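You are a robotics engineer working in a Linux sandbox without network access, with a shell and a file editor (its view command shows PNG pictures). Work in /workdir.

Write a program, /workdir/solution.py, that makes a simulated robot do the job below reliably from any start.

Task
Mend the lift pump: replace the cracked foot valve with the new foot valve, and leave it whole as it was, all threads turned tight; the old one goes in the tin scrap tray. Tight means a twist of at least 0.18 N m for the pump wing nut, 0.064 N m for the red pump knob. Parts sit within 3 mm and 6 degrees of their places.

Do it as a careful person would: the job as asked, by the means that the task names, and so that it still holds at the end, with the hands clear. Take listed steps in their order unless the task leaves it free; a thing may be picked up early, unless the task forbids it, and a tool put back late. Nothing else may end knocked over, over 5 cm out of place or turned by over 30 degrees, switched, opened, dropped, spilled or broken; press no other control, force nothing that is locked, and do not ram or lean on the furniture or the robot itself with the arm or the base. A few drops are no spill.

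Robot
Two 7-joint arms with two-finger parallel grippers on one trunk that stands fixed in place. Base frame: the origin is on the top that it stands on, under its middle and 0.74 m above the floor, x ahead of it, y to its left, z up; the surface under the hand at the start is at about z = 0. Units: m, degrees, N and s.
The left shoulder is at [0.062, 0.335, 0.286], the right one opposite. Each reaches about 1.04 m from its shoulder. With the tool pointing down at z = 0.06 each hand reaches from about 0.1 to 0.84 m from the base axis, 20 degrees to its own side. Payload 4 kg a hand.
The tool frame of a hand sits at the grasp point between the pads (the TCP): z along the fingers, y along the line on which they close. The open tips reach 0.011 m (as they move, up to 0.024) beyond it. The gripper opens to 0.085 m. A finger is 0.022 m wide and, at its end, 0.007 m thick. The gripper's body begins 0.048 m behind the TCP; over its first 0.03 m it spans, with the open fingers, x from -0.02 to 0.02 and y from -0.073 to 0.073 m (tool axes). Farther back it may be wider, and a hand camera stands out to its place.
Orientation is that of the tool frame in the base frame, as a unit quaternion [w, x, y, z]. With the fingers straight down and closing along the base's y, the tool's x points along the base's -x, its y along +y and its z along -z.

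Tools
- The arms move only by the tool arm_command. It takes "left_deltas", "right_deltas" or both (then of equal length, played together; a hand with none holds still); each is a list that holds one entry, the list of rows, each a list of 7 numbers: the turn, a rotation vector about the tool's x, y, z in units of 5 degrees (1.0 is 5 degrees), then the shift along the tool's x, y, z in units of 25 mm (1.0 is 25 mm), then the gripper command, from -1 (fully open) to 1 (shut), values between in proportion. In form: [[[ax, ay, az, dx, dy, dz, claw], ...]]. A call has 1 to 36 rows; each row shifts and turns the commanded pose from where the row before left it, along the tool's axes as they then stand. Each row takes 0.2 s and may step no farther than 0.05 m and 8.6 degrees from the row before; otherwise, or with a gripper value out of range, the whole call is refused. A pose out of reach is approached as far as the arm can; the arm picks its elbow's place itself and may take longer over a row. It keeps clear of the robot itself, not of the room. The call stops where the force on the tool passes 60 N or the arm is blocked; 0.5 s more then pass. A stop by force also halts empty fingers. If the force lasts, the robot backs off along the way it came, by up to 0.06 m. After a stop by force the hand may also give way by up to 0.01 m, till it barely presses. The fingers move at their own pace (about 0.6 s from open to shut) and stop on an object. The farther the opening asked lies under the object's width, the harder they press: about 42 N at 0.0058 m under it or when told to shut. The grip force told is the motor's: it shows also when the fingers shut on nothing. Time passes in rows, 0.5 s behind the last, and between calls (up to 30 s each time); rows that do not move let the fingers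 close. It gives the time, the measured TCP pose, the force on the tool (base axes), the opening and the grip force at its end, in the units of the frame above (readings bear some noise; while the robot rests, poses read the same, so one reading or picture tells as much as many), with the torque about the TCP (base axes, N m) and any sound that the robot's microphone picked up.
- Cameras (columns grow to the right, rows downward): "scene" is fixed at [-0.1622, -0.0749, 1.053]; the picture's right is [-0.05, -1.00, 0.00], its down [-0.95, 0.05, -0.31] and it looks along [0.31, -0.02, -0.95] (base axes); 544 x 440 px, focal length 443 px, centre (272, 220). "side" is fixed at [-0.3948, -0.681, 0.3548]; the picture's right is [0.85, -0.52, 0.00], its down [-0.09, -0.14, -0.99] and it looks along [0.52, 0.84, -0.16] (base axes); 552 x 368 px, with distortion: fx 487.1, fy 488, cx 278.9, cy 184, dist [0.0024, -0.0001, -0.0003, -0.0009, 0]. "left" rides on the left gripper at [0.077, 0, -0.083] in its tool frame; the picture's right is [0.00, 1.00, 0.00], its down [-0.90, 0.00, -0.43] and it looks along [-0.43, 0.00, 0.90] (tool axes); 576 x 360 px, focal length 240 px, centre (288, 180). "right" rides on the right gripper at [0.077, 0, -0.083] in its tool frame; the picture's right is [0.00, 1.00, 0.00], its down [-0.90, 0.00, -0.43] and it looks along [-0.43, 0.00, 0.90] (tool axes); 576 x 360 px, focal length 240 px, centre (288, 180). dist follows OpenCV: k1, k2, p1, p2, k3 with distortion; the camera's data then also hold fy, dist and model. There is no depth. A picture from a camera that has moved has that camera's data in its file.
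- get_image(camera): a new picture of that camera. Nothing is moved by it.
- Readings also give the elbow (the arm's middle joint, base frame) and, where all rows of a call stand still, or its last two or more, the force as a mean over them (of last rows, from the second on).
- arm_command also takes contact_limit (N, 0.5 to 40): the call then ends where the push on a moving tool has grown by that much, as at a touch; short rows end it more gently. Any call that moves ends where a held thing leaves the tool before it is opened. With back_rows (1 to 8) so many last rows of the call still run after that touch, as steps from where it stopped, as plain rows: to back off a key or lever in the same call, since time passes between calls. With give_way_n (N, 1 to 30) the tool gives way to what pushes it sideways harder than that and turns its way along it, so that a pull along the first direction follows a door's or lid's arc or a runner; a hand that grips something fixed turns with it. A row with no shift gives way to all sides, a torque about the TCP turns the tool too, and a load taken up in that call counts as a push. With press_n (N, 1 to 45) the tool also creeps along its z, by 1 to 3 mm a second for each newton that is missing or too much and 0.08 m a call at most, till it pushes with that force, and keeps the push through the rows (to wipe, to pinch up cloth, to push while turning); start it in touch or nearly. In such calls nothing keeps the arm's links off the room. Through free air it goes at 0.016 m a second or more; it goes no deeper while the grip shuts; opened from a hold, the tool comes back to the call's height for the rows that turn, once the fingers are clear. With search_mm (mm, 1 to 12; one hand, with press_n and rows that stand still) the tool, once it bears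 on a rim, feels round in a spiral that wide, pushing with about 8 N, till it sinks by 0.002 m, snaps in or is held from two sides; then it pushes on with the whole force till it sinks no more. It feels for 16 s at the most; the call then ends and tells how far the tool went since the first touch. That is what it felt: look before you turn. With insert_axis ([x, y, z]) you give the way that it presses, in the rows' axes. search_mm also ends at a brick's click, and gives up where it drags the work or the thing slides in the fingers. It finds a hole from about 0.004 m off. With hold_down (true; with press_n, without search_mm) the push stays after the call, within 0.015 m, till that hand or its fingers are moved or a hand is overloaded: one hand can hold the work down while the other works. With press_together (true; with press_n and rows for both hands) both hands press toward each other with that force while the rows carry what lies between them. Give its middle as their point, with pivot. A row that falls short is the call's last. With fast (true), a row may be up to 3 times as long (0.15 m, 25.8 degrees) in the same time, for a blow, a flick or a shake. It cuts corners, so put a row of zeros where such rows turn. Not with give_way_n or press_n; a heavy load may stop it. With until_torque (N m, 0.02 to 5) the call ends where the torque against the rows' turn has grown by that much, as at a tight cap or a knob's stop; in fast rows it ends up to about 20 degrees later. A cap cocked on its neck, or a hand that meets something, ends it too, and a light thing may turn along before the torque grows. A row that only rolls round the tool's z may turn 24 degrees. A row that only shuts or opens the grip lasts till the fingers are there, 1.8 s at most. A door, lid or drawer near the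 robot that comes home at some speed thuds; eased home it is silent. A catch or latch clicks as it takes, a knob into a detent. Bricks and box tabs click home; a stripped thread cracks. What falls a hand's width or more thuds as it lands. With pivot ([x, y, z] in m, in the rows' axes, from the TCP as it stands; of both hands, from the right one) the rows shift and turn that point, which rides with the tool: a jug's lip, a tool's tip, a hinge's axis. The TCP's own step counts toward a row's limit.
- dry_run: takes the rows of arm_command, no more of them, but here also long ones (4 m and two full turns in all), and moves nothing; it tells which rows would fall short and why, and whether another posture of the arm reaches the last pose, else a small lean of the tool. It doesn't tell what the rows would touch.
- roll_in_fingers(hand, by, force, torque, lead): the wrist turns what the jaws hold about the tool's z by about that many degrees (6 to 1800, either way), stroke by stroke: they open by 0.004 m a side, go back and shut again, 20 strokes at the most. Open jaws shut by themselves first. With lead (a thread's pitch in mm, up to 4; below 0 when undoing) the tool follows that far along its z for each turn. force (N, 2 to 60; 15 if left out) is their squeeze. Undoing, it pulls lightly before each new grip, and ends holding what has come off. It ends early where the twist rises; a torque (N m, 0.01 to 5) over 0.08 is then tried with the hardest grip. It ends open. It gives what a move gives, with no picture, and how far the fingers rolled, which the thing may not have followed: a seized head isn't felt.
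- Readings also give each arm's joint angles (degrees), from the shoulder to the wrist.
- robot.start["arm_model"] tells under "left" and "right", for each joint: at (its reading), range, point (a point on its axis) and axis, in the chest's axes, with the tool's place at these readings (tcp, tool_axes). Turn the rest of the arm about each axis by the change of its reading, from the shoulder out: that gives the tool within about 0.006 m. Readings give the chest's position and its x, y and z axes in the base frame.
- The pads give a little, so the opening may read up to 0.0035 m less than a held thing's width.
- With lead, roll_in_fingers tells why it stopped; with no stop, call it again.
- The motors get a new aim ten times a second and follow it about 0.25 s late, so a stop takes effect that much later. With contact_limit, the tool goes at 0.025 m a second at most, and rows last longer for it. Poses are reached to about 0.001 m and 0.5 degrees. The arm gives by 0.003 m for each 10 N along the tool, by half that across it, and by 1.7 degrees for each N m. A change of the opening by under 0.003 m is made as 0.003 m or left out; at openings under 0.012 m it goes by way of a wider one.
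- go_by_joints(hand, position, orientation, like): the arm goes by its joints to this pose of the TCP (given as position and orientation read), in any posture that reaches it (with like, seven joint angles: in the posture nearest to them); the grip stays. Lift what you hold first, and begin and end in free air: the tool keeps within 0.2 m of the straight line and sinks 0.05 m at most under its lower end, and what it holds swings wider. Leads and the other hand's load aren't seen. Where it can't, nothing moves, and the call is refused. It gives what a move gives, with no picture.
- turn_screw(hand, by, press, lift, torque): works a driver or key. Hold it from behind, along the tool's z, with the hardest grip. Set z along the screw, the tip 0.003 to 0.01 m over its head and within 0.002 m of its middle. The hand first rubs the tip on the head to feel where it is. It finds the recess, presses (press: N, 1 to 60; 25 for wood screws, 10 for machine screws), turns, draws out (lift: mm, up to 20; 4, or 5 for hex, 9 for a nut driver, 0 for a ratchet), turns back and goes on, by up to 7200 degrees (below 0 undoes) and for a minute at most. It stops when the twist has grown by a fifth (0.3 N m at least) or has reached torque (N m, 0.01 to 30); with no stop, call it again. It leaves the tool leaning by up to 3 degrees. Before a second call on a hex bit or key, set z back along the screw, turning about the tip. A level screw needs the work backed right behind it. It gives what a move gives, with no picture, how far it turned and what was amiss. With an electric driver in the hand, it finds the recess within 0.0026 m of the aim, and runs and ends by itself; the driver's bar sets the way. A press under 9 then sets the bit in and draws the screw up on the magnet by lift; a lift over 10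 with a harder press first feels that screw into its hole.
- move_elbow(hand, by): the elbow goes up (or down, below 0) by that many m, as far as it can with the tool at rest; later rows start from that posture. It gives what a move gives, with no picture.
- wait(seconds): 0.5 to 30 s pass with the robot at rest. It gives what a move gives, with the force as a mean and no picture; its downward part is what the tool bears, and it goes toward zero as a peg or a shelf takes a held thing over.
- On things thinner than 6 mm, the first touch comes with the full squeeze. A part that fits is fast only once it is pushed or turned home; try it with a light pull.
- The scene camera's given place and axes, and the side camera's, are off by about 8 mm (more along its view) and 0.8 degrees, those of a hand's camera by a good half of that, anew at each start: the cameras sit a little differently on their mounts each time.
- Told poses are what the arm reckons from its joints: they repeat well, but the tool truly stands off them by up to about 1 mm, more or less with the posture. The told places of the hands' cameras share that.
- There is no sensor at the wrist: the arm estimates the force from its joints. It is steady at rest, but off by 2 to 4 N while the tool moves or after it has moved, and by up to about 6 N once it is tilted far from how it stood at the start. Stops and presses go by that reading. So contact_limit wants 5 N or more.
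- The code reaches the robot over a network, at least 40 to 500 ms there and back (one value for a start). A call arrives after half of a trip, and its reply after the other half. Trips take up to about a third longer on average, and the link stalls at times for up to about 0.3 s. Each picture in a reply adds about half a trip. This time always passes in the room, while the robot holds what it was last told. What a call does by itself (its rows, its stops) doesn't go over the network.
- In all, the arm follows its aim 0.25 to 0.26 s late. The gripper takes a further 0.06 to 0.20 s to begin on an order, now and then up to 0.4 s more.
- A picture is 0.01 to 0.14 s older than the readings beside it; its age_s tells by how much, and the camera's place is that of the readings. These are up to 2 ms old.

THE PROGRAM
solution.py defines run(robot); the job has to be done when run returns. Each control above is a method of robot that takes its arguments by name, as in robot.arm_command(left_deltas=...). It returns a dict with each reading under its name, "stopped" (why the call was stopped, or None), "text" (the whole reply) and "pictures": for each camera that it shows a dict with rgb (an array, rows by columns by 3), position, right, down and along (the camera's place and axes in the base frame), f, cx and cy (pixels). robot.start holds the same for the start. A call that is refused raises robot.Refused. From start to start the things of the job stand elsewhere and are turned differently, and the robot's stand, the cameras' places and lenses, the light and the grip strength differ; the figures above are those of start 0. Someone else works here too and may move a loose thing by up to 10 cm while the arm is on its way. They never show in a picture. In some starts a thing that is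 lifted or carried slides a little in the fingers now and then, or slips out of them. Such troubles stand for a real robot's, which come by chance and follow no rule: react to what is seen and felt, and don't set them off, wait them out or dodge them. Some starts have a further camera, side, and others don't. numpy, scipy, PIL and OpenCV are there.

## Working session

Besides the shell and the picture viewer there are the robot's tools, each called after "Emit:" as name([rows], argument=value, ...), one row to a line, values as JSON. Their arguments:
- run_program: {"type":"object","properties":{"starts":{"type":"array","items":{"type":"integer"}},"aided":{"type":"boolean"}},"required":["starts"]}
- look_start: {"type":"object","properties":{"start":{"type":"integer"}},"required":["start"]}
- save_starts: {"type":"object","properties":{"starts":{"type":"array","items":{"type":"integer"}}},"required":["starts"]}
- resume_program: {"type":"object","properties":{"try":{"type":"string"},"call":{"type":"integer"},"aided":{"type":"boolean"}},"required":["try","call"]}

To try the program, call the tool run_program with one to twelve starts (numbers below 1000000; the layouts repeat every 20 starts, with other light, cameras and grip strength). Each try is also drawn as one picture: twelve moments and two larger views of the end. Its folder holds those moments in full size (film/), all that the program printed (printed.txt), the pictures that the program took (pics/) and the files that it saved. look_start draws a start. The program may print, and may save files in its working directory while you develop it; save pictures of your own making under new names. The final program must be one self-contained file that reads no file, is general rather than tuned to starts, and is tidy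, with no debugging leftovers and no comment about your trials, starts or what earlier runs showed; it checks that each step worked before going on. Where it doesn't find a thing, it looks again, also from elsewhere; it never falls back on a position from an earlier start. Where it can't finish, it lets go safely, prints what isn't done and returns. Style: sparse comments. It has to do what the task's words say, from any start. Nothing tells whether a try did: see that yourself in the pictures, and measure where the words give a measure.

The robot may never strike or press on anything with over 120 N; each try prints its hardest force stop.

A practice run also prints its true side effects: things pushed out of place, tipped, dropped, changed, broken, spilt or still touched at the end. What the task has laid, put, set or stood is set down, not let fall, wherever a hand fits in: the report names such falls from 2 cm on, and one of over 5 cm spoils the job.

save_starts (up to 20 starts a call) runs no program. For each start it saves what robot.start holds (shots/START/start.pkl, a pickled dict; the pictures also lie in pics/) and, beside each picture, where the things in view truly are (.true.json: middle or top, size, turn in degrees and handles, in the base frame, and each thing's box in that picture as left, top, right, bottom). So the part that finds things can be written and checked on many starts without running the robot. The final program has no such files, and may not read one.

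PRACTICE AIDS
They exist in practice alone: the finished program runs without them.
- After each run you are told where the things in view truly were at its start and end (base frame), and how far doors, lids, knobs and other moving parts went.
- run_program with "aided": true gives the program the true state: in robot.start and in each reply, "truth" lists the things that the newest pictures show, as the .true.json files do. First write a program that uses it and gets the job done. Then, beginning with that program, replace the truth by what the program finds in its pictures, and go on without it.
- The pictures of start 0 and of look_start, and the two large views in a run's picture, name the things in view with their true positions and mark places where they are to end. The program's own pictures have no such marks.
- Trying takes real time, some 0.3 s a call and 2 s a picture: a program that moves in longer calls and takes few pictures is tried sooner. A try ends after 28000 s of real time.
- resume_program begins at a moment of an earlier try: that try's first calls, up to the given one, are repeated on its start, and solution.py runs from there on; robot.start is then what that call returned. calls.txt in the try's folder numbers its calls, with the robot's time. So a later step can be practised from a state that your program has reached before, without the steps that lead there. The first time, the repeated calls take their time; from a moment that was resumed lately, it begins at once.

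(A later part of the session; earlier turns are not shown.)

Emit:
run_program(starts=[276,277,278,279,280,281,282,283,284,285,286,287], aided=false)

```text
start 276: the program ran to its end; ended at 525 s after 297 calls; force stops 0; side effects: none; picture: runs/062_start276/film.png
truly, at the start (base frame, m): new foot valve middle [0.156, -0.254, 0.011], turned 106.0 degrees; pump barrel middle [0.24, 0.105, 0.075], turned -90.0 degrees; pump plunger middle [0.26, 0.105, 0.119], turned -90.0 degrees; pump cover middle [0.26, 0.105, 0.142], turned -90.0 degrees; pump wing nut middle [0.26, 0.161, 0.153], turned -90.0 degrees; pump wing nut middle [0.26, 0.049, 0.153], turned -90.0 degrees; red pump knob middle [0.26, 0.105, 0.195], turned -90.0 degrees; tin scrap tray top [0.325, 0.286, 0.004], turned -80.0 degrees; tin scrap tray middle [0.325, 0.286, 0.012], turned -80.0 degrees; leaflet middle [0.574, 0.063, 0.133], turned -97.0 degrees
truly, at the end (base frame, m): new foot valve middle [0.261, 0.104, 0.041], turned -124.0 degrees; pump barrel middle [0.252, 0.086, 0.075], turned -27.0 degrees; pump plunger middle [0.261, 0.105, 0.119], turned -90.0 degrees; pump cover middle [0.26, 0.105, 0.142], turned -90.0 degrees; pump wing nut middle [0.26, 0.161, 0.153], turned -90.0 degrees; pump wing nut middle [0.26, 0.049, 0.153], turned -68.0 degrees; red pump knob middle [0.261, 0.105, 0.195], turned -90.0 degrees; cracked foot valve middle [0.326, 0.288, 0.015], turned -105.0 degrees; tin scrap tray top [0.325, 0.286, 0.004], turned -80.0 degrees
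The pump is mended.

start 277: the program ran to its end; ended at 617 s after 305 calls; force stops 0; side effects: none; picture: runs/062_start277/film.png
truly, at the start (base frame, m): new foot valve middle [0.344, -0.344, 0.011], turned 49.0 degrees; pump barrel middle [0.19, 0.105, 0.075], turned -90.0 degrees; pump plunger middle [0.21, 0.105, 0.119], turned -90.0 degrees; white rod guide middle [0.21, 0.105, 0.123], turned -90.0 degrees; pump cover middle [0.21, 0.105, 0.142], turned -90.0 degrees; pump wing nut middle [0.21, 0.161, 0.153], turned -90.0 degrees; pump wing nut middle [0.21, 0.049, 0.153], turned -90.0 degrees; red pump knob middle [0.21, 0.105, 0.195], turned -90.0 degrees; tin scrap tray top [0.227, 0.334, 0.004], turned -73.0 degrees; leaflet middle [0.586, 0.13, 0.133], turned -97.0 degrees; tin scrap tray middle [0.227, 0.334, 0.012], turned -73.0 degrees
truly, at the end (base frame, m): new foot valve middle [0.21, 0.104, 0.041], turned 137.0 degrees; pump barrel middle [0.191, 0.104, 0.075], turned -90.0 degrees; pump plunger middle [0.21, 0.105, 0.119], turned -91.0 degrees; white rod guide middle [0.21, 0.105, 0.123], turned -90.0 degrees; pump cover middle [0.21, 0.105, 0.142], turned -91.0 degrees; pump wing nut middle [0.21, 0.161, 0.153], turned -71.0 degrees; pump wing nut middle [0.21, 0.049, 0.153], turned -100.0 degrees; red pump knob middle [0.21, 0.105, 0.195], turned -91.0 degrees; cracked foot valve middle [0.231, 0.339, 0.015], turned -90.0 degrees; tin scrap tray top [0.227, 0.334, 0.004], turned -73.0 degrees
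Trying again: the fingers missed the second wing nut
The pump is mended.

start 278: the program ran to its end; ended at 501 s after 277 calls; force stops 0; side effects: none; picture: runs/062_start278/film.png
truly, at the start (base frame, m): new foot valve middle [0.277, -0.169, 0.011], turned -117.0 degrees; pump barrel middle [0.19, 0.055, 0.075], turned -90.0 degrees; pump plunger middle [0.21, 0.055, 0.119], turned -90.0 degrees; white rod guide middle [0.21, 0.055, 0.123], turned -90.0 degrees; pump cover middle [0.21, 0.055, 0.142], turned -90.0 degrees; pump wing nut middle [0.21, 0.111, 0.153], turned -90.0 degrees; pump wing nut middle [0.21, -0.001, 0.153], turned -90.0 degrees; red pump knob middle [0.21, 0.055, 0.195], turned -90.0 degrees; tin scrap tray top [0.253, 0.253, 0.004], turned -104.0 degrees; leaflet middle [0.541, 0.071, 0.133], turned -102.0 degrees; tin scrap tray middle [0.253, 0.253, 0.012], turned -104.0 degrees
truly, at the end (base frame, m): new foot valve middle [0.21, 0.054, 0.041], turned -89.0 degrees; pump barrel middle [0.191, 0.055, 0.075], turned -91.0 degrees; pump plunger middle [0.211, 0.055, 0.119], turned -90.0 degrees; white rod guide middle [0.211, 0.055, 0.123], turned -90.0 degrees; pump cover middle [0.21, 0.056, 0.142], turned -90.0 degrees; pump wing nut middle [0.21, 0.111, 0.153], turned -62.0 degrees; pump wing nut middle [0.21, -0.001, 0.153], turned -75.0 degrees; red pump knob middle [0.211, 0.055, 0.195], turned -90.0 degrees; cracked foot valve middle [0.26, 0.253, 0.015], turned -106.0 degrees; tin scrap tray top [0.253, 0.253, 0.004], turned -104.0 degrees
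The pump is mended.

start 279: the program ran to its end; ended at 570 s after 282 calls; force stops 0; side effects: none; picture: runs/062_start279/film.png
truly, at the start (base frame, m): new foot valve middle [0.37, -0.152, 0.011], turned -3.0 degrees; pump barrel middle [0.24, 0.105, 0.075], turned -90.0 degrees; pump plunger middle [0.26, 0.105, 0.119], turned -90.0 degrees; white rod guide middle [0.26, 0.105, 0.123], turned -90.0 degrees; pump cover middle [0.26, 0.105, 0.142], turned -90.0 degrees; pump wing nut middle [0.26, 0.161, 0.153], turned -90.0 degrees; pump wing nut middle [0.26, 0.049, 0.153], turned -90.0 degrees; red pump knob middle [0.26, 0.105, 0.195], turned -90.0 degrees; tin scrap tray top [0.353, 0.287, 0.004], turned -62.0 degrees; leaflet middle [0.615, 0.088, 0.133], turned -89.0 degrees; tin scrap tray middle [0.353, 0.287, 0.012], turned -62.0 degrees
truly, at the end (base frame, m): new foot valve middle [0.261, 0.105, 0.041], turned 22.0 degrees; pump barrel middle [0.241, 0.105, 0.075], turned -93.0 degrees; pump plunger middle [0.26, 0.105, 0.119], turned -90.0 degrees; white rod guide middle [0.26, 0.105, 0.123], turned -90.0 degrees; pump cover middle [0.26, 0.105, 0.142], turned -90.0 degrees; pump wing nut middle [0.26, 0.161, 0.153], turned -117.0 degrees; pump wing nut middle [0.26, 0.049, 0.153], turned -91.0 degrees; red pump knob middle [0.26, 0.105, 0.195], turned -90.0 degrees; cracked foot valve middle [0.359, 0.286, 0.015], turned -90.0 degrees; tin scrap tray top [0.353, 0.287, 0.004], turned -62.0 degrees
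The pump is mended.

start 280: the program ran to its end; ended at 502 s after 276 calls; force stops 0; side effects: none; picture: runs/062_start280/film.png
truly, at the start (base frame, m): new foot valve middle [0.031, -0.11, 0.011], turned -149.0 degrees; pump barrel middle [0.19, -0.045, 0.075], turned -90.0 degrees; pump plunger middle [0.21, -0.045, 0.119], turned -90.0 degrees; white rod guide middle [0.21, -0.045, 0.123], turned -90.0 degrees; pump cover middle [0.21, -0.045, 0.142], turned -90.0 degrees; pump wing nut middle [0.21, 0.011, 0.153], turned -90.0 degrees; pump wing nut middle [0.21, -0.101, 0.153], turned -90.0 degrees; red pump knob middle [0.21, -0.045, 0.195], turned -90.0 degrees; tin scrap tray top [0.3, 0.136, 0.004], turned -111.0 degrees; leaflet middle [0.575, 0.014, 0.133], turned -99.0 degrees; tin scrap tray middle [0.3, 0.136, 0.012], turned -111.0 degrees
truly, at the end (base frame, m): new foot valve middle [0.21, -0.045, 0.041], turned -112.0 degrees; pump barrel middle [0.19, -0.046, 0.075], turned -89.0 degrees; pump plunger middle [0.21, -0.045, 0.119], turned -90.0 degrees; white rod guide middle [0.209, -0.045, 0.123], turned -90.0 degrees; pump cover middle [0.209, -0.045, 0.142], turned -90.0 degrees; pump wing nut middle [0.21, 0.011, 0.153], turned -83.0 degrees; pump wing nut middle [0.21, -0.101, 0.153], turned -78.0 degrees; red pump knob middle [0.21, -0.045, 0.195], turned -90.0 degrees; cracked foot valve middle [0.304, 0.139, 0.015], turned -45.0 degrees; tin scrap tray top [0.3, 0.136, 0.004], turned -111.0 degrees; tin scrap tray middle [0.3, 0.136, 0.012], turned -111.0 degrees
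The pump is mended.

start 281: the program ran to its end; ended at 488 s after 292 calls; force stops 0; side effects: none; picture: runs/062_start281/film.png
truly, at the start (base frame, m): new foot valve middle [0.295, -0.184, 0.011], turned 110.0 degrees; pump barrel middle [0.19, 0.055, 0.075], turned -90.0 degrees; pump plunger middle [0.21, 0.055, 0.119], turned -90.0 degrees; white rod guide middle [0.21, 0.055, 0.123], turned -90.0 degrees; pump cover middle [0.21, 0.055, 0.142], turned -90.0 degrees; pump wing nut middle [0.21, 0.111, 0.153], turned -90.0 degrees; pump wing nut middle [0.21, -0.001, 0.153], turned -90.0 degrees; red pump knob middle [0.21, 0.055, 0.195], turned -90.0 degrees; tin scrap tray top [0.182, 0.245, 0.004], turned -101.0 degrees; leaflet middle [0.532, 0.06, 0.133], turned -105.0 degrees
truly, at the end (base frame, m): new foot valve middle [0.211, 0.054, 0.041], turned 114.0 degrees; pump barrel middle [0.191, 0.055, 0.075], turned -92.0 degrees; pump plunger middle [0.211, 0.055, 0.119], turned -90.0 degrees; white rod guide middle [0.21, 0.055, 0.123], turned -90.0 degrees; pump cover middle [0.21, 0.055, 0.142], turned -90.0 degrees; pump wing nut middle [0.21, 0.111, 0.153], turned -76.0 degrees; pump wing nut middle [0.21, -0.001, 0.153], turned -148.0 degrees; red pump knob middle [0.211, 0.055, 0.195], turned -90.0 degrees; cracked foot valve middle [0.189, 0.252, 0.015], turned 150.0 degrees; tin scrap tray top [0.182, 0.245, 0.004], turned -101.0 degrees
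The pump is mended.

start 282: the program ran to its end; ended at 499 s after 278 calls; force stops 0; side effects: none; picture: runs/062_start282/film.png
truly, at the start (base frame, m): new foot valve middle [0.287, -0.381, 0.011], turned 31.0 degrees; pump barrel middle [0.19, 0.005, 0.075], turned -90.0 degrees; pump plunger middle [0.21, 0.005, 0.119], turned -90.0 degrees; pump cover middle [0.21, 0.005, 0.142], turned -90.0 degrees; pump wing nut middle [0.21, 0.061, 0.153], turned -90.0 degrees; pump wing nut middle [0.21, -0.051, 0.153], turned -90.0 degrees; red pump knob middle [0.21, 0.005, 0.195], turned -90.0 degrees; tin scrap tray top [0.115, 0.208, 0.004], turned -97.0 degrees; leaflet middle [0.529, -0.124, 0.133], turned -94.0 degrees
truly, at the end (base frame, m): new foot valve middle [0.211, 0.004, 0.041], turned 112.0 degrees; pump barrel middle [0.191, 0.005, 0.075], turned -91.0 degrees; pump plunger middle [0.211, 0.006, 0.119], turned -90.0 degrees; white rod guide middle [0.21, 0.005, 0.123], turned -90.0 degrees; pump cover middle [0.21, 0.005, 0.142], turned -90.0 degrees; pump wing nut middle [0.21, 0.061, 0.153], turned -93.0 degrees; pump wing nut middle [0.21, -0.051, 0.153], turned -83.0 degrees; red pump knob middle [0.211, 0.006, 0.195], turned -90.0 degrees; cracked foot valve middle [0.122, 0.208, 0.015], turned 119.0 degrees; tin scrap tray top [0.115, 0.208, 0.004], turned -97.0 degrees; leaflet middle [0.529, -0.124, 0.133], turned -94.0 degrees
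The pump is mended.

start 283: the program ran to its end; ended at 547 s after 297 calls; force stops 0; side effects: none; picture: runs/062_start283/film.png
truly, at the start (base frame, m): new foot valve middle [0.241, 0.221, 0.011], turned 2.0 degrees; pump barrel middle [0.455, 0.11, 0.075], turned -180.0 degrees; pump plunger middle [0.455, 0.09, 0.119], turned -180.0 degrees; pump cover middle [0.455, 0.09, 0.142], turned -180.0 degrees; pump wing nut middle [0.511, 0.09, 0.153], turned -180.0 degrees; pump wing nut middle [0.399, 0.09, 0.153], turned -180.0 degrees; red pump knob middle [0.455, 0.09, 0.195], turned -180.0 degrees; tin scrap tray top [0.675, 0.173, 0.004], turned -170.0 degrees
truly, at the end (base frame, m): new foot valve middle [0.455, 0.091, 0.041], turned 23.0 degrees; pump barrel middle [0.455, 0.109, 0.075], turned 177.0 degrees; pump plunger middle [0.455, 0.089, 0.119], turned -180.0 degrees; pump cover middle [0.455, 0.09, 0.142], turned -179.0 degrees; pump wing nut middle [0.511, 0.09, 0.153], turned 165.0 degrees; pump wing nut middle [0.399, 0.09, 0.153], turned -168.0 degrees; red pump knob middle [0.455, 0.089, 0.195], turned -180.0 degrees; cracked foot valve middle [0.677, 0.168, 0.015], turned -180.0 degrees; tin scrap tray top [0.675, 0.173, 0.004], turned -170.0 degrees
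The pump is mended.

start 284: the program ran to its end; ended at 674 s after 361 calls; force stops 0; side effects: none; picture: runs/062_start284/film.png
truly, at the start (base frame, m): new foot valve middle [0.261, -0.146, 0.011], turned 106.0 degrees; pump barrel middle [0.24, 0.105, 0.075], turned -90.0 degrees; pump plunger middle [0.26, 0.105, 0.119], turned -90.0 degrees; pump cover middle [0.26, 0.105, 0.142], turned -90.0 degrees; pump wing nut middle [0.26, 0.161, 0.153], turned -90.0 degrees; pump wing nut middle [0.26, 0.049, 0.153], turned -90.0 degrees; red pump knob middle [0.26, 0.105, 0.195], turned -90.0 degrees; tin scrap tray top [0.222, 0.343, 0.004], turned -75.0 degrees; leaflet middle [0.602, -0.003, 0.133], turned -75.0 degrees; tin scrap tray middle [0.222, 0.343, 0.012], turned -75.0 degrees
truly, at the end (base frame, m): new foot valve middle [0.259, 0.104, 0.041], turned 166.0 degrees; pump barrel middle [0.24, 0.105, 0.075], turned -91.0 degrees; pump plunger middle [0.26, 0.104, 0.119], turned -89.0 degrees; white rod guide middle [0.261, 0.104, 0.123], turned -89.0 degrees; pump cover middle [0.26, 0.105, 0.142], turned -90.0 degrees; pump wing nut middle [0.26, 0.161, 0.153], turned 84.0 degrees; pump wing nut middle [0.26, 0.049, 0.153], turned -80.0 degrees; red pump knob middle [0.26, 0.104, 0.195], turned -89.0 degrees; cracked foot valve middle [0.225, 0.347, 0.015], turned -90.0 degrees; tin scrap tray top [0.222, 0.343, 0.004], turned -75.0 degrees
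Trying again: the plunger slipped out
Trying again: the second wing nut slipped out
The pump is mended.

start 285: the program ran to its end; ended at 501 s after 290 calls; force stops 0; side effects: none; picture: runs/062_start285/film.png
truly, at the start (base frame, m): new foot valve middle [0.063, -0.11, 0.011], turned -47.0 degrees; pump barrel middle [0.19, 0.005, 0.075], turned -90.0 degrees; pump plunger middle [0.21, 0.005, 0.119], turned -90.0 degrees; white rod guide middle [0.21, 0.005, 0.123], turned -90.0 degrees; pump cover middle [0.21, 0.005, 0.142], turned -90.0 degrees; pump wing nut middle [0.21, 0.061, 0.153], turned -90.0 degrees; pump wing nut middle [0.21, -0.051, 0.153], turned -90.0 degrees; red pump knob middle [0.21, 0.005, 0.195], turned -90.0 degrees; tin scrap tray top [0.16, 0.197, 0.004], turned -58.0 degrees; leaflet middle [0.505, 0.006, 0.133], turned -97.0 degrees; tin scrap tray middle [0.16, 0.197, 0.012], turned -58.0 degrees
truly, at the end (base frame, m): new foot valve middle [0.211, 0.005, 0.041], turned 41.0 degrees; pump barrel middle [0.19, 0.006, 0.075], turned -92.0 degrees; pump plunger middle [0.211, 0.005, 0.119], turned -90.0 degrees; white rod guide middle [0.211, 0.005, 0.123], turned -90.0 degrees; pump cover middle [0.211, 0.005, 0.142], turned -90.0 degrees; pump wing nut middle [0.21, 0.061, 0.153], turned -87.0 degrees; pump wing nut middle [0.21, -0.051, 0.153], turned -73.0 degrees; red pump knob middle [0.211, 0.005, 0.195], turned -90.0 degrees; cracked foot valve middle [0.165, 0.201, 0.015], turned -150.0 degrees; tin scrap tray top [0.16, 0.197, 0.004], turned -58.0 degrees
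The pump is mended.

start 286: the program ran to its end; ended at 561 s after 347 calls; force stops 0; side effects: none; picture: runs/062_start286/film.png
truly, at the start (base frame, m): new foot valve middle [0.073, -0.187, 0.011], turned 27.0 degrees; pump barrel middle [0.19, 0.055, 0.075], turned -90.0 degrees; pump plunger middle [0.21, 0.055, 0.119], turned -90.0 degrees; white rod guide middle [0.21, 0.055, 0.123], turned -90.0 degrees; pump cover middle [0.21, 0.055, 0.142], turned -90.0 degrees; pump wing nut middle [0.21, 0.111, 0.153], turned -90.0 degrees; pump wing nut middle [0.21, -0.001, 0.153], turned -90.0 degrees; red pump knob middle [0.21, 0.055, 0.195], turned -90.0 degrees; tin scrap tray top [0.315, 0.228, 0.004], turned -63.0 degrees; tin scrap tray middle [0.315, 0.228, 0.012], turned -63.0 degrees; leaflet middle [0.62, -0.005, 0.133], turned -89.0 degrees
truly, at the end (base frame, m): new foot valve middle [0.209, 0.054, 0.041], turned -27.0 degrees; pump barrel middle [0.191, 0.055, 0.075], turned -91.0 degrees; pump plunger middle [0.21, 0.055, 0.119], turned -90.0 degrees; white rod guide middle [0.21, 0.055, 0.123], turned -90.0 degrees; pump cover middle [0.21, 0.055, 0.142], turned -90.0 degrees; pump wing nut middle [0.21, 0.111, 0.153], turned -88.0 degrees; pump wing nut middle [0.21, -0.001, 0.153], turned -52.0 degrees; red pump knob middle [0.21, 0.055, 0.195], turned -90.0 degrees; cracked foot valve middle [0.336, 0.264, 0.015], turned -135.0 degrees; tin scrap tray top [0.328, 0.26, 0.004], turned -58.0 degrees
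Trying again: the barrel slipped out
The pump is mended.

start 287: the program ran to its end; ended at 468 s after 278 calls; force stops 0; side effects: none; picture: runs/062_start287/film.png
truly, at the start (base frame, m): new foot valve middle [0.543, 0.237, 0.011], turned -44.0 degrees; pump barrel middle [0.455, 0.11, 0.075], turned -180.0 degrees; pump plunger middle [0.455, 0.09, 0.119], turned -180.0 degrees; white rod guide middle [0.455, 0.09, 0.123], turned -180.0 degrees; pump cover middle [0.455, 0.09, 0.142], turned -180.0 degrees; pump wing nut middle [0.511, 0.09, 0.153], turned -180.0 degrees; pump wing nut middle [0.399, 0.09, 0.153], turned -180.0 degrees; red pump knob middle [0.455, 0.09, 0.195], turned -180.0 degrees; tin scrap tray top [0.634, 0.02, 0.004], turned 171.0 degrees; leaflet middle [0.47, -0.231, 0.133], turned 178.0 degrees
truly, at the end (base frame, m): new foot valve middle [0.454, 0.089, 0.041], turned -39.0 degrees; pump barrel middle [0.455, 0.109, 0.075], turned 178.0 degrees; pump plunger middle [0.455, 0.09, 0.119], turned 180.0 degrees; white rod guide middle [0.455, 0.09, 0.123], turned -180.0 degrees; pump cover middle [0.455, 0.09, 0.142], turned 180.0 degrees; pump wing nut middle [0.511, 0.09, 0.153], turned -175.0 degrees; pump wing nut middle [0.399, 0.09, 0.153], turned -163.0 degrees; red pump knob middle [0.455, 0.09, 0.195], turned 180.0 degrees; cracked foot valve middle [0.638, 0.016, 0.015], turned 165.0 degrees; tin scrap tray top [0.634, 0.02, 0.004], turned 171.0 degrees
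The pump is mended.
```

View /workdir/runs/062_start276/film.png

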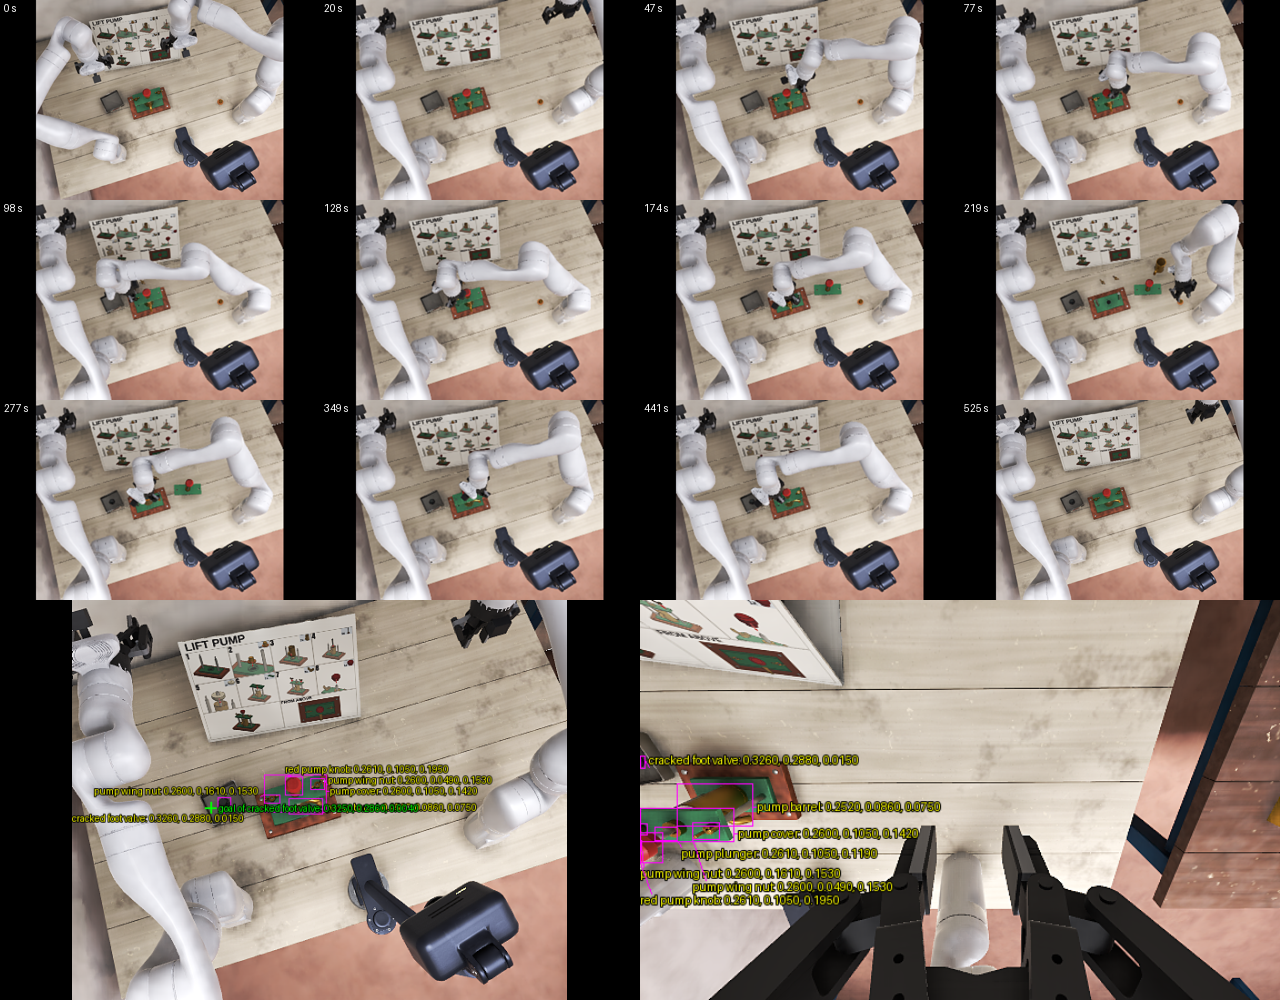

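```bash
cd /workdir && ls runs/062_start276 runs/062_start276/pics runs/062_start276/film && cat runs/062_start276/printed.txt && ls src && wc -l src/* && cat build.py
```

```text
runs/062_start276:
calls.txt
film
film.png
pics
printed.txt
solution.py

runs/062_start276/film:
00_0s.png
01_20s.png
02_47s.png
03_77s.png
04_98s.png
05_128s.png
06_174s.png
07_219s.png
08_277s.png
09_349s.png
10_441s.png
11_525s.png

runs/062_start276/pics:
000_left.json
000_left.png
000_right.json
000_right.png
000_scene.json
000_scene.png
000_side.json
000_side.png
007_scene.json
007_scene.png
015_right.json
015_right.png
018_right.json
018_right.png
022_right.json
022_right.png
026_right.json
026_right.png
040_right.json
040_right.png
052_right.json
052_right.png
058_right.json
058_right.png
072_right.json
072_right.png
083_right.json
083_right.png
088_right.json
088_right.png
092_right.json
092_right.png
101_right.json
101_right.png
107_right.json
107_right.png
110_right.json
110_right.png
119_right.json
119_right.png
125_right.json
125_right.png
129_right.json
129_right.png
138_right.json
138_right.png
143_right.json
143_right.png
147_right.json
147_right.png
156_right.json
156_right.png
161_right.json
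161_right.png
164_right.json
164_right.png
173_right.json
173_right.png
178_right.json
178_right.png
182_right.json
182_right.png
185_right.json
185_right.png
194_right.json
194_right.png
199_right.json
199_right.png
202_right.json
202_right.png
211_right.json
211_right.png
214_right.json
214_right.png
220_right.json
220_right.png
232_right.json
232_right.png
240_right.json
240_right.png
251_right.json
251_right.png
269_right.json
269_right.png
284_right.json
284_right.png
287_right.json
287_right.png
296_right.json
296_right.png
305_right.json
305_right.png
323_right.json
323_right.png
337_right.json
337_right.png
The pump is mended.
a_base.py
b_parts.py
c_eyes.py
d_room.py
e_job.py
z_dev.py
  224 src/a_base.py
  291 src/b_parts.py
  264 src/c_eyes.py
  120 src/d_room.py
  662 src/e_job.py
  176 src/z_dev.py
 1737 total
"""build.py [final | dev [hookfile] | resume RUN STEP [hookfile]]"""
import sys, pickle, base64
a=sys.argv[1:] or ['final']
src=''.join(open('src/%s.py'%n).read() for n in('a_base','b_parts','c_eyes','d_room','e_job'))
if a[0]!='final':
    for line,call in(("            push, way = -ahead @ arm.force, ahead @ (arm.p - start)\n","            self.felt(nut, push, way, wing)\n"),("            push = heading(nut.yaw + by - 90) @ arm.force\n","            log('   spin %.0f push %.1f' % (by - seat, push))\n")):
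        assert line in src; src=src.replace(line,line+call)
    src+=open('src/z_dev.py').read()
    rest=a[1:]
    if a[0]=='resume':
        k=int(a[2].split(':')[0]); n,blob=pickle.load(open('runs/%s/snaps.pkl'%a[1],'rb'))[k]; rest=a[3:]
        if ':' in a[2]: n=int(a[2].split(':')[1]); blob=next(q['state'] for q in pickle.load(open('runs/%s/shots.pkl'%a[1],'rb')) if q['n']==n)
        st={s+key:v for s in('left','right') for key,v in(('_orientation',[1,0,0,0]),('_position',[0,0,0]),('_wrist_force',[0,0,0]),('_finger_gap',0),('_joint angles',[0]*7),('_elbow',[0,0,0]))}; st['stopped']=None
        src+='\nSNAP = %r\n'%((k,n,base64.b64encode(blob),st),); print('resume at call',n)
    for f in rest: src+='\n'+open(f).read()
open('solution.py','w').write(src); compile(src,'solution.py','exec')
```

```bash
cd /workdir && sed -n 1,520p solution.py
```

```text
"""Mends the lift pump: strips it, swaps the foot valve, and builds it up again with its wing nuts tight."""
import copy
import re
from itertools import chain, islice, product

import cv2
import numpy as np
from scipy.spatial.transform import Rotation

UP = np.array([0.0, 0.0, 1.0])
DOWN = np.diag([-1.0, 1.0, -1.0])
OPEN, TIP = 0.085, 0.024
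UPPER, FORE, WRIST = 0.4208, 0.3143, 0.3095
NEAR, FAR = 0.25, 0.718
SHORT = 'the arm falls short'


class Failed(Exception):
    """A step that cannot be done."""


class Retry(Failed):
    """A step that went wrong and can be begun again."""


def turn(vector):
    return Rotation.from_rotvec(np.radians(vector)).as_matrix()


def turn_of(R):
    return np.degrees(Rotation.from_matrix(R).as_rotvec())


def spun(yaw):
    return turn(UP * yaw)


def upright(yaw, lean=0.0):
    return spun(yaw) @ DOWN @ turn([0, lean, 0])


def heading(deg):
    return np.array([np.cos(np.radians(deg)), np.sin(np.radians(deg)), 0.0])


def bearing(v):
    return float(np.degrees(np.arctan2(v[1], v[0])))


def wrap(deg, span=360.0):
    return (deg + span / 2) % span - span / 2


def at(p, z):
    return np.array([p[0], p[1], z])


def apart(a, b):
    return float(np.hypot(a[0] - b[0], a[1] - b[1]))


def angle_of(cosine):
    return float(np.degrees(np.arccos(np.clip(cosine, -1, 1))))


def tilt(R):
    return angle_of(R[2, 2])


def yaw_lean(R):
    """Splits an orientation into a turn about the vertical and a following lean."""
    axis = np.cross(UP, R[:, 2])
    lean = axis / max(np.linalg.norm(axis), 1e-9) * tilt(R)
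    return bearing((turn(-lean) @ R)[:, 0]), lean


def likeness(p, R, poses, reach):
    """How many of these poses are much like this one."""
    return sum(apart(p, q) < reach and np.linalg.norm(turn_of(R.T @ Q)) < 20 for q, Q, *_ in poses)


def nearest_on(a, b, p):
    return a + (b - a) * np.clip((p - a) @ (b - a) / max((b - a) @ (b - a), 1e-12), 0, 1)


class Arm:
    """One arm. `aim` is the commanded pose, from which rows are reckoned; `p` and `R` are the measured one."""

    def __init__(self, robot, side):
        self.robot, self.side = robot, side
        self.sign = 1 if side == 'right' else -1
        self.shoulder = np.array([0.062, -0.335 * self.sign, 0.286])
        self.width, self.load, self.folded, self.calibrated = OPEN, None, False, False
        self.note(robot.start)
        self.aim, self.aim_R, self.free_moves, self.rows_done = self.p, self.R, 0, 0

    def note(self, reply):
        w, x, y, z = reply[self.side + '_orientation']
        self.p, self.R = np.array(reply[self.side + '_position'], float), Rotation.from_quat([x, y, z, w]).as_matrix()
        self.force, self.gap, self.joints, self.elbow = (reply[self.side + key] for key in ('_wrist_force', '_finger_gap', '_joint angles', '_elbow'))
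        if self.load:
            self.load.pose = self.load.pose_in(self.p, self.R)
        return reply['stopped']

    @property
    def yaw(self):
        return yaw_lean(self.R @ DOWN)[0]

    def roll(self, p, R):
        """The last joint's angle at this pose, with the elbow straight up."""
        return wrap(180 + self.sign * (yaw_lean(R @ DOWN)[0] - bearing(p - self.shoulder)))

    def posture(self, p, R):
        """The joint angles for this pose with the elbow straight up."""
        wrist = p - WRIST * R[:, 2] - self.shoulder
        far, out = np.linalg.norm(wrist), heading(bearing(wrist))
        upper = angle_of(wrist[2] / far) - angle_of((UPPER**2 + far**2 - FORE**2) / (2 * UPPER * far))
        elbow = 180 - angle_of((UPPER**2 + FORE**2 - far**2) / (2 * UPPER * FORE))
        axis = np.cross(UP, out)
        forearm = turn(axis * (upper + elbow)) @ UP
        bend = np.copysign(angle_of(forearm @ R[:, 2]), np.cross(forearm, R[:, 2]) @ axis)
        return [self.sign * bearing(out), upper, 0, elbow, 0, bend, self.roll(p, R)]

    def within_reach(self, p, R):
        """The nearest place at this height, on the line from the shoulder, that the arm gets to."""
        wrist = p - WRIST * R[:, 2] - self.shoulder
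        level = np.hypot(*wrist[:2])
        return p + heading(bearing(wrist)) * (np.clip(level, NEAR, np.sqrt(max(FAR**2 - wrist[2]**2, NEAR**2))) - level)

    def reaches(self, p, R):
        return apart(self.within_reach(p, R), p) < 1e-6 and abs(self.posture(p, R)[5]) < 113 and abs(self.roll(p, R)) < 160

    def inward(self, p, R):
        """The wrist's bearing towards the other arm. Far below 0, the elbow may meet a wall beside the robot."""
        return self.sign * bearing(p - WRIST * R[:, 2] - self.shoulder)

    def leans_aside(self, p, R):
        """Whether the hand gets into this steep lean clear of the robot, and without its wrist straightening on the way."""
        return 55 < abs(self.roll(p, R)) < 110 and 20 < self.inward(p, R) < 78 and self.inward(p, DOWN) < 72

    def strain(self, p, R):
        """In a steep lean, a joint nears its limit and the elbow swings out and down unless that is about half bent."""
        return max(abs(self.posture(p, R)[3] - 85) - 15, 0)

    def rows(self, stops, step):
        """Rows through the stops (place, orientation, opening), each with the pose that it aims at."""
        p, R, out = self.aim, self.aim_R, []
        for goal, goal_R, width in stops:
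            p0, R0, spin = p, R, turn_of(R.T @ goal_R)
            n = max(1, int(np.ceil(max(np.linalg.norm(goal - p) / step, np.linalg.norm(spin) / 8.3) - 0.01)))
            for k in range(1, n + 1):
                shift = np.round(R.T @ (p0 + (goal - p0) * k / n - p), 4)
                twist = np.round(turn_of(R.T @ R0 @ turn(spin * k / n)), 1)
                p, R = p + R @ shift, R @ turn(twist)
                out.append(([*map(float, twist / 5), *map(float, shift / 0.025), float(1 - 2 * width / OPEN)], p, R, width))
        return out

    def follow(self, stops, step=0.045, rehearse=False, lag=0.012, **options):
        """Moves through the stops; returns why the move was cut short, or None."""
        rows = self.rows(stops, step)
        for first in range(0, len(rows), 36):
            part = rows[first:first + 36]
            deltas = {self.side + '_deltas': [[row[0] for row in part]]}
            if rehearse and self.side + ' hand would fall short' in self.robot.dry_run(**deltas):
                return SHORT
            why = self.note(self.robot.arm_command(**deltas, **options))
            last = re.search(r'row (\d+)', why or '')
            n = min(int(last.group(1)), len(part)) if last else len(part)
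            line = [self.aim] + [row[1] for row in part]
            _, self.aim, self.aim_R, self.width = part[n - 1]
            self.rows_done = first + n
            if why and "on the row's line" in why:
                near = [nearest_on(line[i - 1], line[i], self.p) for i in range(max(1, n - 3), n + 1)]
                self.aim, self.free_moves = min(near, key=lambda q: np.linalg.norm(q - self.p)), 0
            elif why or 'press_n' in options:
                self.aim, self.aim_R, self.free_moves = self.p, self.R, 0
            elif np.linalg.norm(self.p - self.aim) > lag:
                self.aim, self.aim_R, self.free_moves, why = self.p, self.R, 0, SHORT
            self.mind_load(why)
            if why:
                return why
        return None

    def mind_load(self, why):
        if self.load and (self.gap < 0.002 or 'left the tool' in (why or '')):
            part, self.load = self.load, None
            part.held, part.seen = None, False
            raise Retry('the %s slipped out' % part.name)

    def go(self, p=None, R=None, width=None, **options):
        return self.follow([(self.aim if p is None else p, self.aim_R if R is None else R,
                             self.width if width is None else width)], **options)

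    def settle(self):
        """In free air: draws the reckoned aim toward the measured pose, and keeps the elbow up."""
        self.free_moves += 1
        gain = max(1 / self.free_moves, 0.2)
        self.aim, self.aim_R = self.aim + gain * (self.p - self.aim), turn(gain * turn_of(self.R @ self.aim_R.T)) @ self.aim_R
        sag = self.shoulder[2] + UPPER * np.cos(np.radians(self.posture(self.p, self.R)[1])) - self.elbow[2]
        if sag > 0.04:
            self.mind_load(self.note(self.robot.move_elbow(hand=self.side, by=float(sag))))

    def swing(self, p, R):
        x, y, z, w = map(float, Rotation.from_matrix(R).as_quat())
        why = self.note(self.robot.go_by_joints(hand=self.side, position=[*map(float, p)], orientation=[w, x, y, z],
                                                like=[*map(float, self.posture(p, R))]))
        self.aim, self.aim_R, self.free_moves = (self.p, self.R, 0) if why else (p, R, 4)
        self.mind_load(why)
        if why:
            raise Retry('the arm was stopped: ' + why)

    # The arm folds and unfolds straight ahead of its shoulder, so that the elbow never swings out sideways.
    @property
    def ready(self):
        return at(self.shoulder + [0.33, 0, 0], 0.40), upright(180)

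    def fold(self):
        R = upright(180, 65)
        self.swing(at(self.shoulder + [0.14, 0, 0], 0.74) + WRIST * R[:, 2], R)
        self.folded = True

    def unfold(self):
        self.swing(*self.ready)
        self.folded = False


# Sizes of the pump; its frame has x along the studs and the spout towards -y.
STUD, STUD_TOP, SEAT_Z, RIM_Z, COVER_Z, PISTON_Z = 0.056, 0.150, 0.030, 0.037, 0.142, 0.052
PITCH, THREAD = 0.001, 6 * 360
TRAY_FLOOR = 0.004
GREEN, RED, BRASS, BLACK, PLAIN = range(5)


def box(length, width, low, high, x=0.0, y=0.0):
    return np.array([(x + a * length / 2, y + b * width / 2, z) for a in (-1, 1) for b in (-1, 1) for z in (low, high)])


def turned(*rings, x=0.0, y=0.0):
    return np.array([radius * heading(a) + (x, y, z) for radius, z in rings for a in range(0, 360, 18)])


def tube(radius, *ends):
    ring = turned((radius, 0))[::2]
    return np.vstack([ring[:, order] + end for end in ends for order in ([0, 1, 2], [0, 2, 1], [2, 0, 1])])


def centre_of(points):
    return (points.min(0) + points.max(0)) / 2


class Thing:
    """Convex, coloured shapes in a frame whose origin is the middle of the thing's foot. The first one marks it."""
    rests, turns, doubt, held, missed = [(0, 0)], 12, 0.05, None, ()

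    def __init__(self, name, shapes):
        self.name, self.shapes = name, shapes
        self.p, self.R, self.seen = np.zeros(3), np.eye(3), False

    @property
    def pose(self):
        return self.p, self.R

    @pose.setter
    def pose(self, pose):
        self.p, self.R = pose

    @property
    def yaw(self):
        return yaw_lean(self.R)[0]

    @property
    def points(self):
        return np.vstack([points for points, _ in self.shapes])

    @property
    def mark(self):
        return self.p + self.R @ centre_of(self.shapes[0][0])

    @property
    def lowest(self):
        return self.p[2] + (self.points @ self.R[2]).min()

    @property
    def handicap(self):
        """In doubt, a thing stands; less so each time that the fingers have missed it standing."""
        return self.doubt * (1 - sum(stood for *_, stood in self.missed)) * (tilt(self.R) > 20)

    def placed(self, pose=None):
        p, R = pose or self.pose
        return [(p + points @ R.T, colour) for points, colour in self.shapes]

    def bulk(self):
        return [points for points, _ in self.placed()]

    def posed(self, p, R):
        twin = copy.copy(self)
        twin.pose = p, R
        return twin

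    def ways(self):
        """Copies of the thing in each of the ways that it can rest."""
        return [self.posed(self.p, turn([lying, 0, 0]) @ spun(rolled)) for lying, rolled in self.rests]


class Stand(Thing):
    def __init__(self):
        studs = [(turned((radius, low), (radius, high), x=x), PLAIN) for x in (STUD, -STUD)
                 for radius, low, high in ((0.006, SEAT_Z, 0.132), (0.003, 0.132, STUD_TOP))]
        super().__init__('pump', [(box(0.143, 0.071, 0.018, SEAT_Z), GREEN), (box(0.197, 0.118, 0, 0.015), RED), *studs])


class Tray(Thing):
    def __init__(self):
        super().__init__('scrap tray', [])

    def holds(self, part):
        return np.all(np.abs((part.p - self.p) @ self.R) < (0.04, 0.035, 0.03))

    def bulk(self):
        walls = [box(0.1, 0.003, 0, 0.024, y=y) for y in (0.044, -0.044)] + [box(0.003, 0.09, 0, 0.024, x=x) for x in (0.049, -0.049)]
        return [self.p + points @ self.R.T for points in walls + [box(0.1, 0.09, 0, TRAY_FLOOR)]]


class Leaflet(Thing):
    """The leaning sheet, known by the places of its coloured drawings."""
    turns = 24

    def __init__(self):
        drawings = [(63, 139, -136, -102, GREEN), (49, 59, -148, -90, RED), (143, 153, -148, -90, RED), (59, 143, -99, -90, RED),
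                    (59, 143, -148, -140, RED), (144, 162, -41, -24, RED), (49, 153, -164, -163, PLAIN)]
        super().__init__('leaflet', [(self.patch(*edges), colour) for *edges, colour in drawings])

    @staticmethod
    def patch(left, right, low, high):
        return np.array([(u, 0.589 * v, 132.5 + 0.808 * v) for u in (left, right) for v in (low, high)]) / 1000

    def bulk(self):
        strips = [self.patch(-210, 210, v, v + 41) for v in range(-164, 164, 41)]
        return [self.p + np.vstack([points, points * (1, 1, 0)]) @ self.R.T for points in strips]


LEANS = (0, 4, -4, 10, -10, 18, -18, 26, -26, 34, -34)
STEEPEST = 65


class Part(Thing):
    """A loose part whose place on the pump is `home`.

    Standing, it is gripped across `width` with the fingertips at the height `tips`; lying, at its `waist`, or at an end to get it out of a corner.
    `grips` are the tool's headings on it, with a cost each. `play` tells by how many degrees it is seen to tilt and to turn in the fingers,
    `sway` from what tilt it rights itself, `sure` what match tells it from all else.
    """
    sway, sure = 30, 0.5

    def __init__(self, name, shapes, home):
        super().__init__(name, shapes)
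        self.home, self.stood = np.array(home, float), True

    @property
    def stands(self):
        return tilt(self.R) < 8

    @property
    def tall(self):
        return self.tips > 0.05

    @property
    def height(self):
        return self.points[:, 2].max()

    @property
    def middle(self):
        return self.p + self.R[:, 2] * self.height / 2

    @property
    def hover(self):
        """How far above its grip the fingers are clear of it."""
        return max(self.height - self.tips + 0.025, 0.05)

    def handy(self, yaw):
        """Whether a tool with this heading has one of the grips in which the part can be fitted."""
        return any(abs(wrap(yaw - self.yaw - grip)) < 10 for grip, cost in self.grips.items() if not cost)

    def at_home(self, stand):
        return self.posed(stand.p + stand.R @ self.home, stand.R)

    def stuck(self, stand):
        self.seen = False

    def pose_in(self, p, R):
        offset, rotation = self.held
        return p + R @ offset, R @ rotation

    def bulk_in(self, p, R):
        """Its bulk in a tool at this pose. A tall part that is held aslant may swing down."""
        twin = self.posed(*self.pose_in(p, R))
        return twin.bulk() + [p + TIP * R[:, 2] + turned((0.04, 0), (0.04, 0.011 - self.height))] * (self.tall and tilt(twin.R) > 20)

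    def swung(self, pivot, by):
        return self.posed(pivot + turn(by) @ (self.p - pivot), turn(by) @ self.R)

    def tool_for(self, p, R):
        """The tool pose that brings the held part to this pose."""
        offset, rotation = self.held
        return p - R @ rotation.T @ offset, R @ rotation.T

    def lean_needed(self, R):
        """The tool's lean that stands the part up if it is gripped with this orientation."""
        x, _, z = R.T @ self.R[:, 2]
        return (np.degrees(np.arctan2(x, -z)) + 150) % 360 - 150

    def grasps(self):
        """Tool poses that grip the part as it stands or lies, each with a cost. Those like a grip that has missed cost more."""
        return [(p, R, cost + 40 * likeness(p, R, self.missed, 0.02)) for p, R, cost in (self.standing_grasps() if self.stands else self.lying_grasps())]

    def standing_grasps(self):
        for (yaw, cost), lean in product(self.grips.items(), LEANS):
            R = upright(self.yaw + yaw, lean)
            yield self.p + UP * (self.tips + 0.009 * abs(np.sin(np.radians(lean)))) - TIP * R[:, 2], R, cost

    def lying_grasps(self):
        axis, end = self.R[:, 2], min(self.height - self.waist, 0.011)
        places = [(end, 0)] if tilt(self.R) > 140 else [(self.waist, 0)] + [(end, 40), (self.height - end, 40)] * self.tall
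        skews = (0, 10, -10) if self.tall else (0, 10, -10, 22, -22, 34, -34, 45, -45)
        floor = RIM_Z if isinstance(self, Valve) and SEAT_Z - 0.005 < self.lowest < RIM_Z else self.lowest
        for (along, cost), side, skew, lean in product(places, (180, 0), skews, (0, 12, -12, 25, -25, 36, -36)):
            R = upright(bearing(axis if tilt(self.R) < 160 else self.R[:, 0]) + side + skew, lean)
            tips = self.p + axis * along + R[:, 2] * self.width / 4
            tips[2] = max(tips[2], floor + 0.0015 + 0.011 * abs(np.sin(np.radians(lean))))
            left = 0 if cost else max(self.lean_needed(R) - STEEPEST, -25 - self.lean_needed(R), 0)
            yield tips - TIP * R[:, 2], R, cost + left / 2 + max(left - 25, 0) + max(abs(skew) / 2, abs(skew) - 5)


class Nut(Part):
    tips, waist, width, play = 0.003, 0.0145, 0.0147, (0, 8)
    grips = {side + skew: cost for side in (0, 180) for skew, cost in ((0, 0), (20, 5), (-20, 5), (40, 25), (-40, 25), (90, 30))}
    rests = [(0, 0), (90, 0), (117, 0)]

    def __init__(self, name, x):
        outline = (7.5, 3.2), (17, 8.6), (19, 16), (17.8, 21.5), (10.3, 21.5), (7.5, 10.7)
        wing = np.array([(r, y, z) for r, z in outline for y in (-1.6, 1.6)]) / 1000
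        super().__init__(name, [(turned((0.0076, 0), (0.0076, 0.011)), BRASS), (wing, BRASS), (wing * (-1, 1, 1), BRASS)], (x, 0, COVER_Z))
        self.undone = 0.0  # degrees up its thread; None when it is off

    @property
    def opening(self):
        return 0.056 if self.undone is None else 0.034

    def lying_grasps(self):
        """On its side it is best pinched by the ends of its wings, which lie so low that the fingertips have to graze the table."""
        flat, slope = 65 < tilt(self.R) < 140, 14 * (tilt(self.R) > 106)
        tips = at(self.p + self.R[:, 2] * (0.011 if slope else 0.014), self.lowest - 0.002 + 0.011 * np.sin(np.radians(slope)))
        for (side, lean, cost), skew in product(((180, -slope, 0), (0, slope, 30)) * flat, (0, 8, -8)):
            R = upright(bearing(self.R[:, 2]) + side + skew, lean)
            yield tips - TIP * R[:, 2], R, cost + abs(skew)
        for p, R, cost in super().lying_grasps():
            yield p, R, 45 + cost / 5 if flat else cost

    def stuck(self, stand):
        self.seen = apart(self.p, self.at_home(stand).p) < 0.004
        self.undone = THREAD - 70 if self.seen else None


class Valve(Part):
    tips, waist, width, opening, play = 0.008, 0.0175, 0.018, 0.045, (0, 0)
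    grips = dict.fromkeys(range(0, 360, 15), 0)
    rests = [(0, 0), (112, 0), (180, 0)]

    def __init__(self, name, colour):
        super().__init__(name, [(turned((0.009, 0), (0.009, 0.022)), colour), (turned((0.0157, 0), (0.0157, 0.0045)), colour)], (0, 0, SEAT_Z))


class Barrel(Part):
    tips, waist, width, play, sway = 0.069, 0.036, 0.049, (4, 1), 15
    grips = {35: 0, 145: 0, -35: 8, -145: 8, 0: 8, 180: 8}
    rests, doubt = [(0, 0), (90, 72), (90, -72), (90, 180), (180, 0)], 0.005

    def __init__(self):
        bend = (0, -0.0485, 0.058)
        super().__init__('barrel', [(turned((0.024, 0), (0.025, 0.09)), BRASS), (tube(0.0072, (0, -0.025, 0.058), bend), BRASS),
                                    (tube(0.0072, bend, (0, -0.056, 0.043)), BRASS)], (0, 0, SEAT_Z))

    @property
    def opening(self):
        return 0.075 if self.stands else 0.065


class Plunger(Part):
    """The plunger with its knob, and the cover that slides on its rod."""
    tips, waist, width, opening, play, sure = 0.132, 0.146, 0.038, 0.065, (4, 3), 0.35
    grips = {90: 0, 270: 0, 45: 4, 135: 4, 225: 4, 315: 4}
    HANGING, FITTED = 0.049, COVER_Z - PISTON_Z

    def __init__(self):
        super().__init__('plunger', [], (0, 0, PISTON_Z))
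        self.slide(self.HANGING)

    def slide(self, top, slant=0):
        cover, boss = (points @ turn([0, slant, 0]).T + UP * top for points in (box(0.136, 0.052, -0.01, 0), turned((0.0125, 0), (0.0125, 0.01))))
        piston = [(turned((0.0195, low), (0.0195, high)), colour) for low, high, colour in ((0, 0.014, RED), (0.014, 0.02, BRASS), (0.02, 0.039, PLAIN))]
        self.shapes = [(cover, GREEN), (boss, BRASS), *piston, (turned((0.005, top + 0.01), (0.005, 0.127)), PLAIN),
                       (turned((0.012, 0.127), (0.019, 0.14), (0.019, 0.151), (0.013, 0.158)), RED)]
        return self

    def at_home(self, stand):
        return super().at_home(stand).slide(self.FITTED)

    def swung(self, pivot, by):
        twin = super().swung(pivot, by)
        return twin.slide(self.HANGING) if tilt(twin.R) < 75 else twin

    def ways(self):
        """It stands, leans on an end of the cover, or lies with the cover anywhere on the rod."""
        lying = [self.posed(self.p, turn([90, 0, 0])).slide(top) for top in np.linspace(self.HANGING, 0.117, 7)]
        return [self.posed(self.p, turn([0, lean, 0])).slide(self.HANGING) for lean in (0, 43)] + lying


HEAD = box(0.062, 0.1, 0.86, 0.93, x=-0.14)
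HAND = np.vstack([box(0.04, 0.12, 0, TIP), box(0.14, 0.16, -0.2, -0.05, x=0.04)])
```

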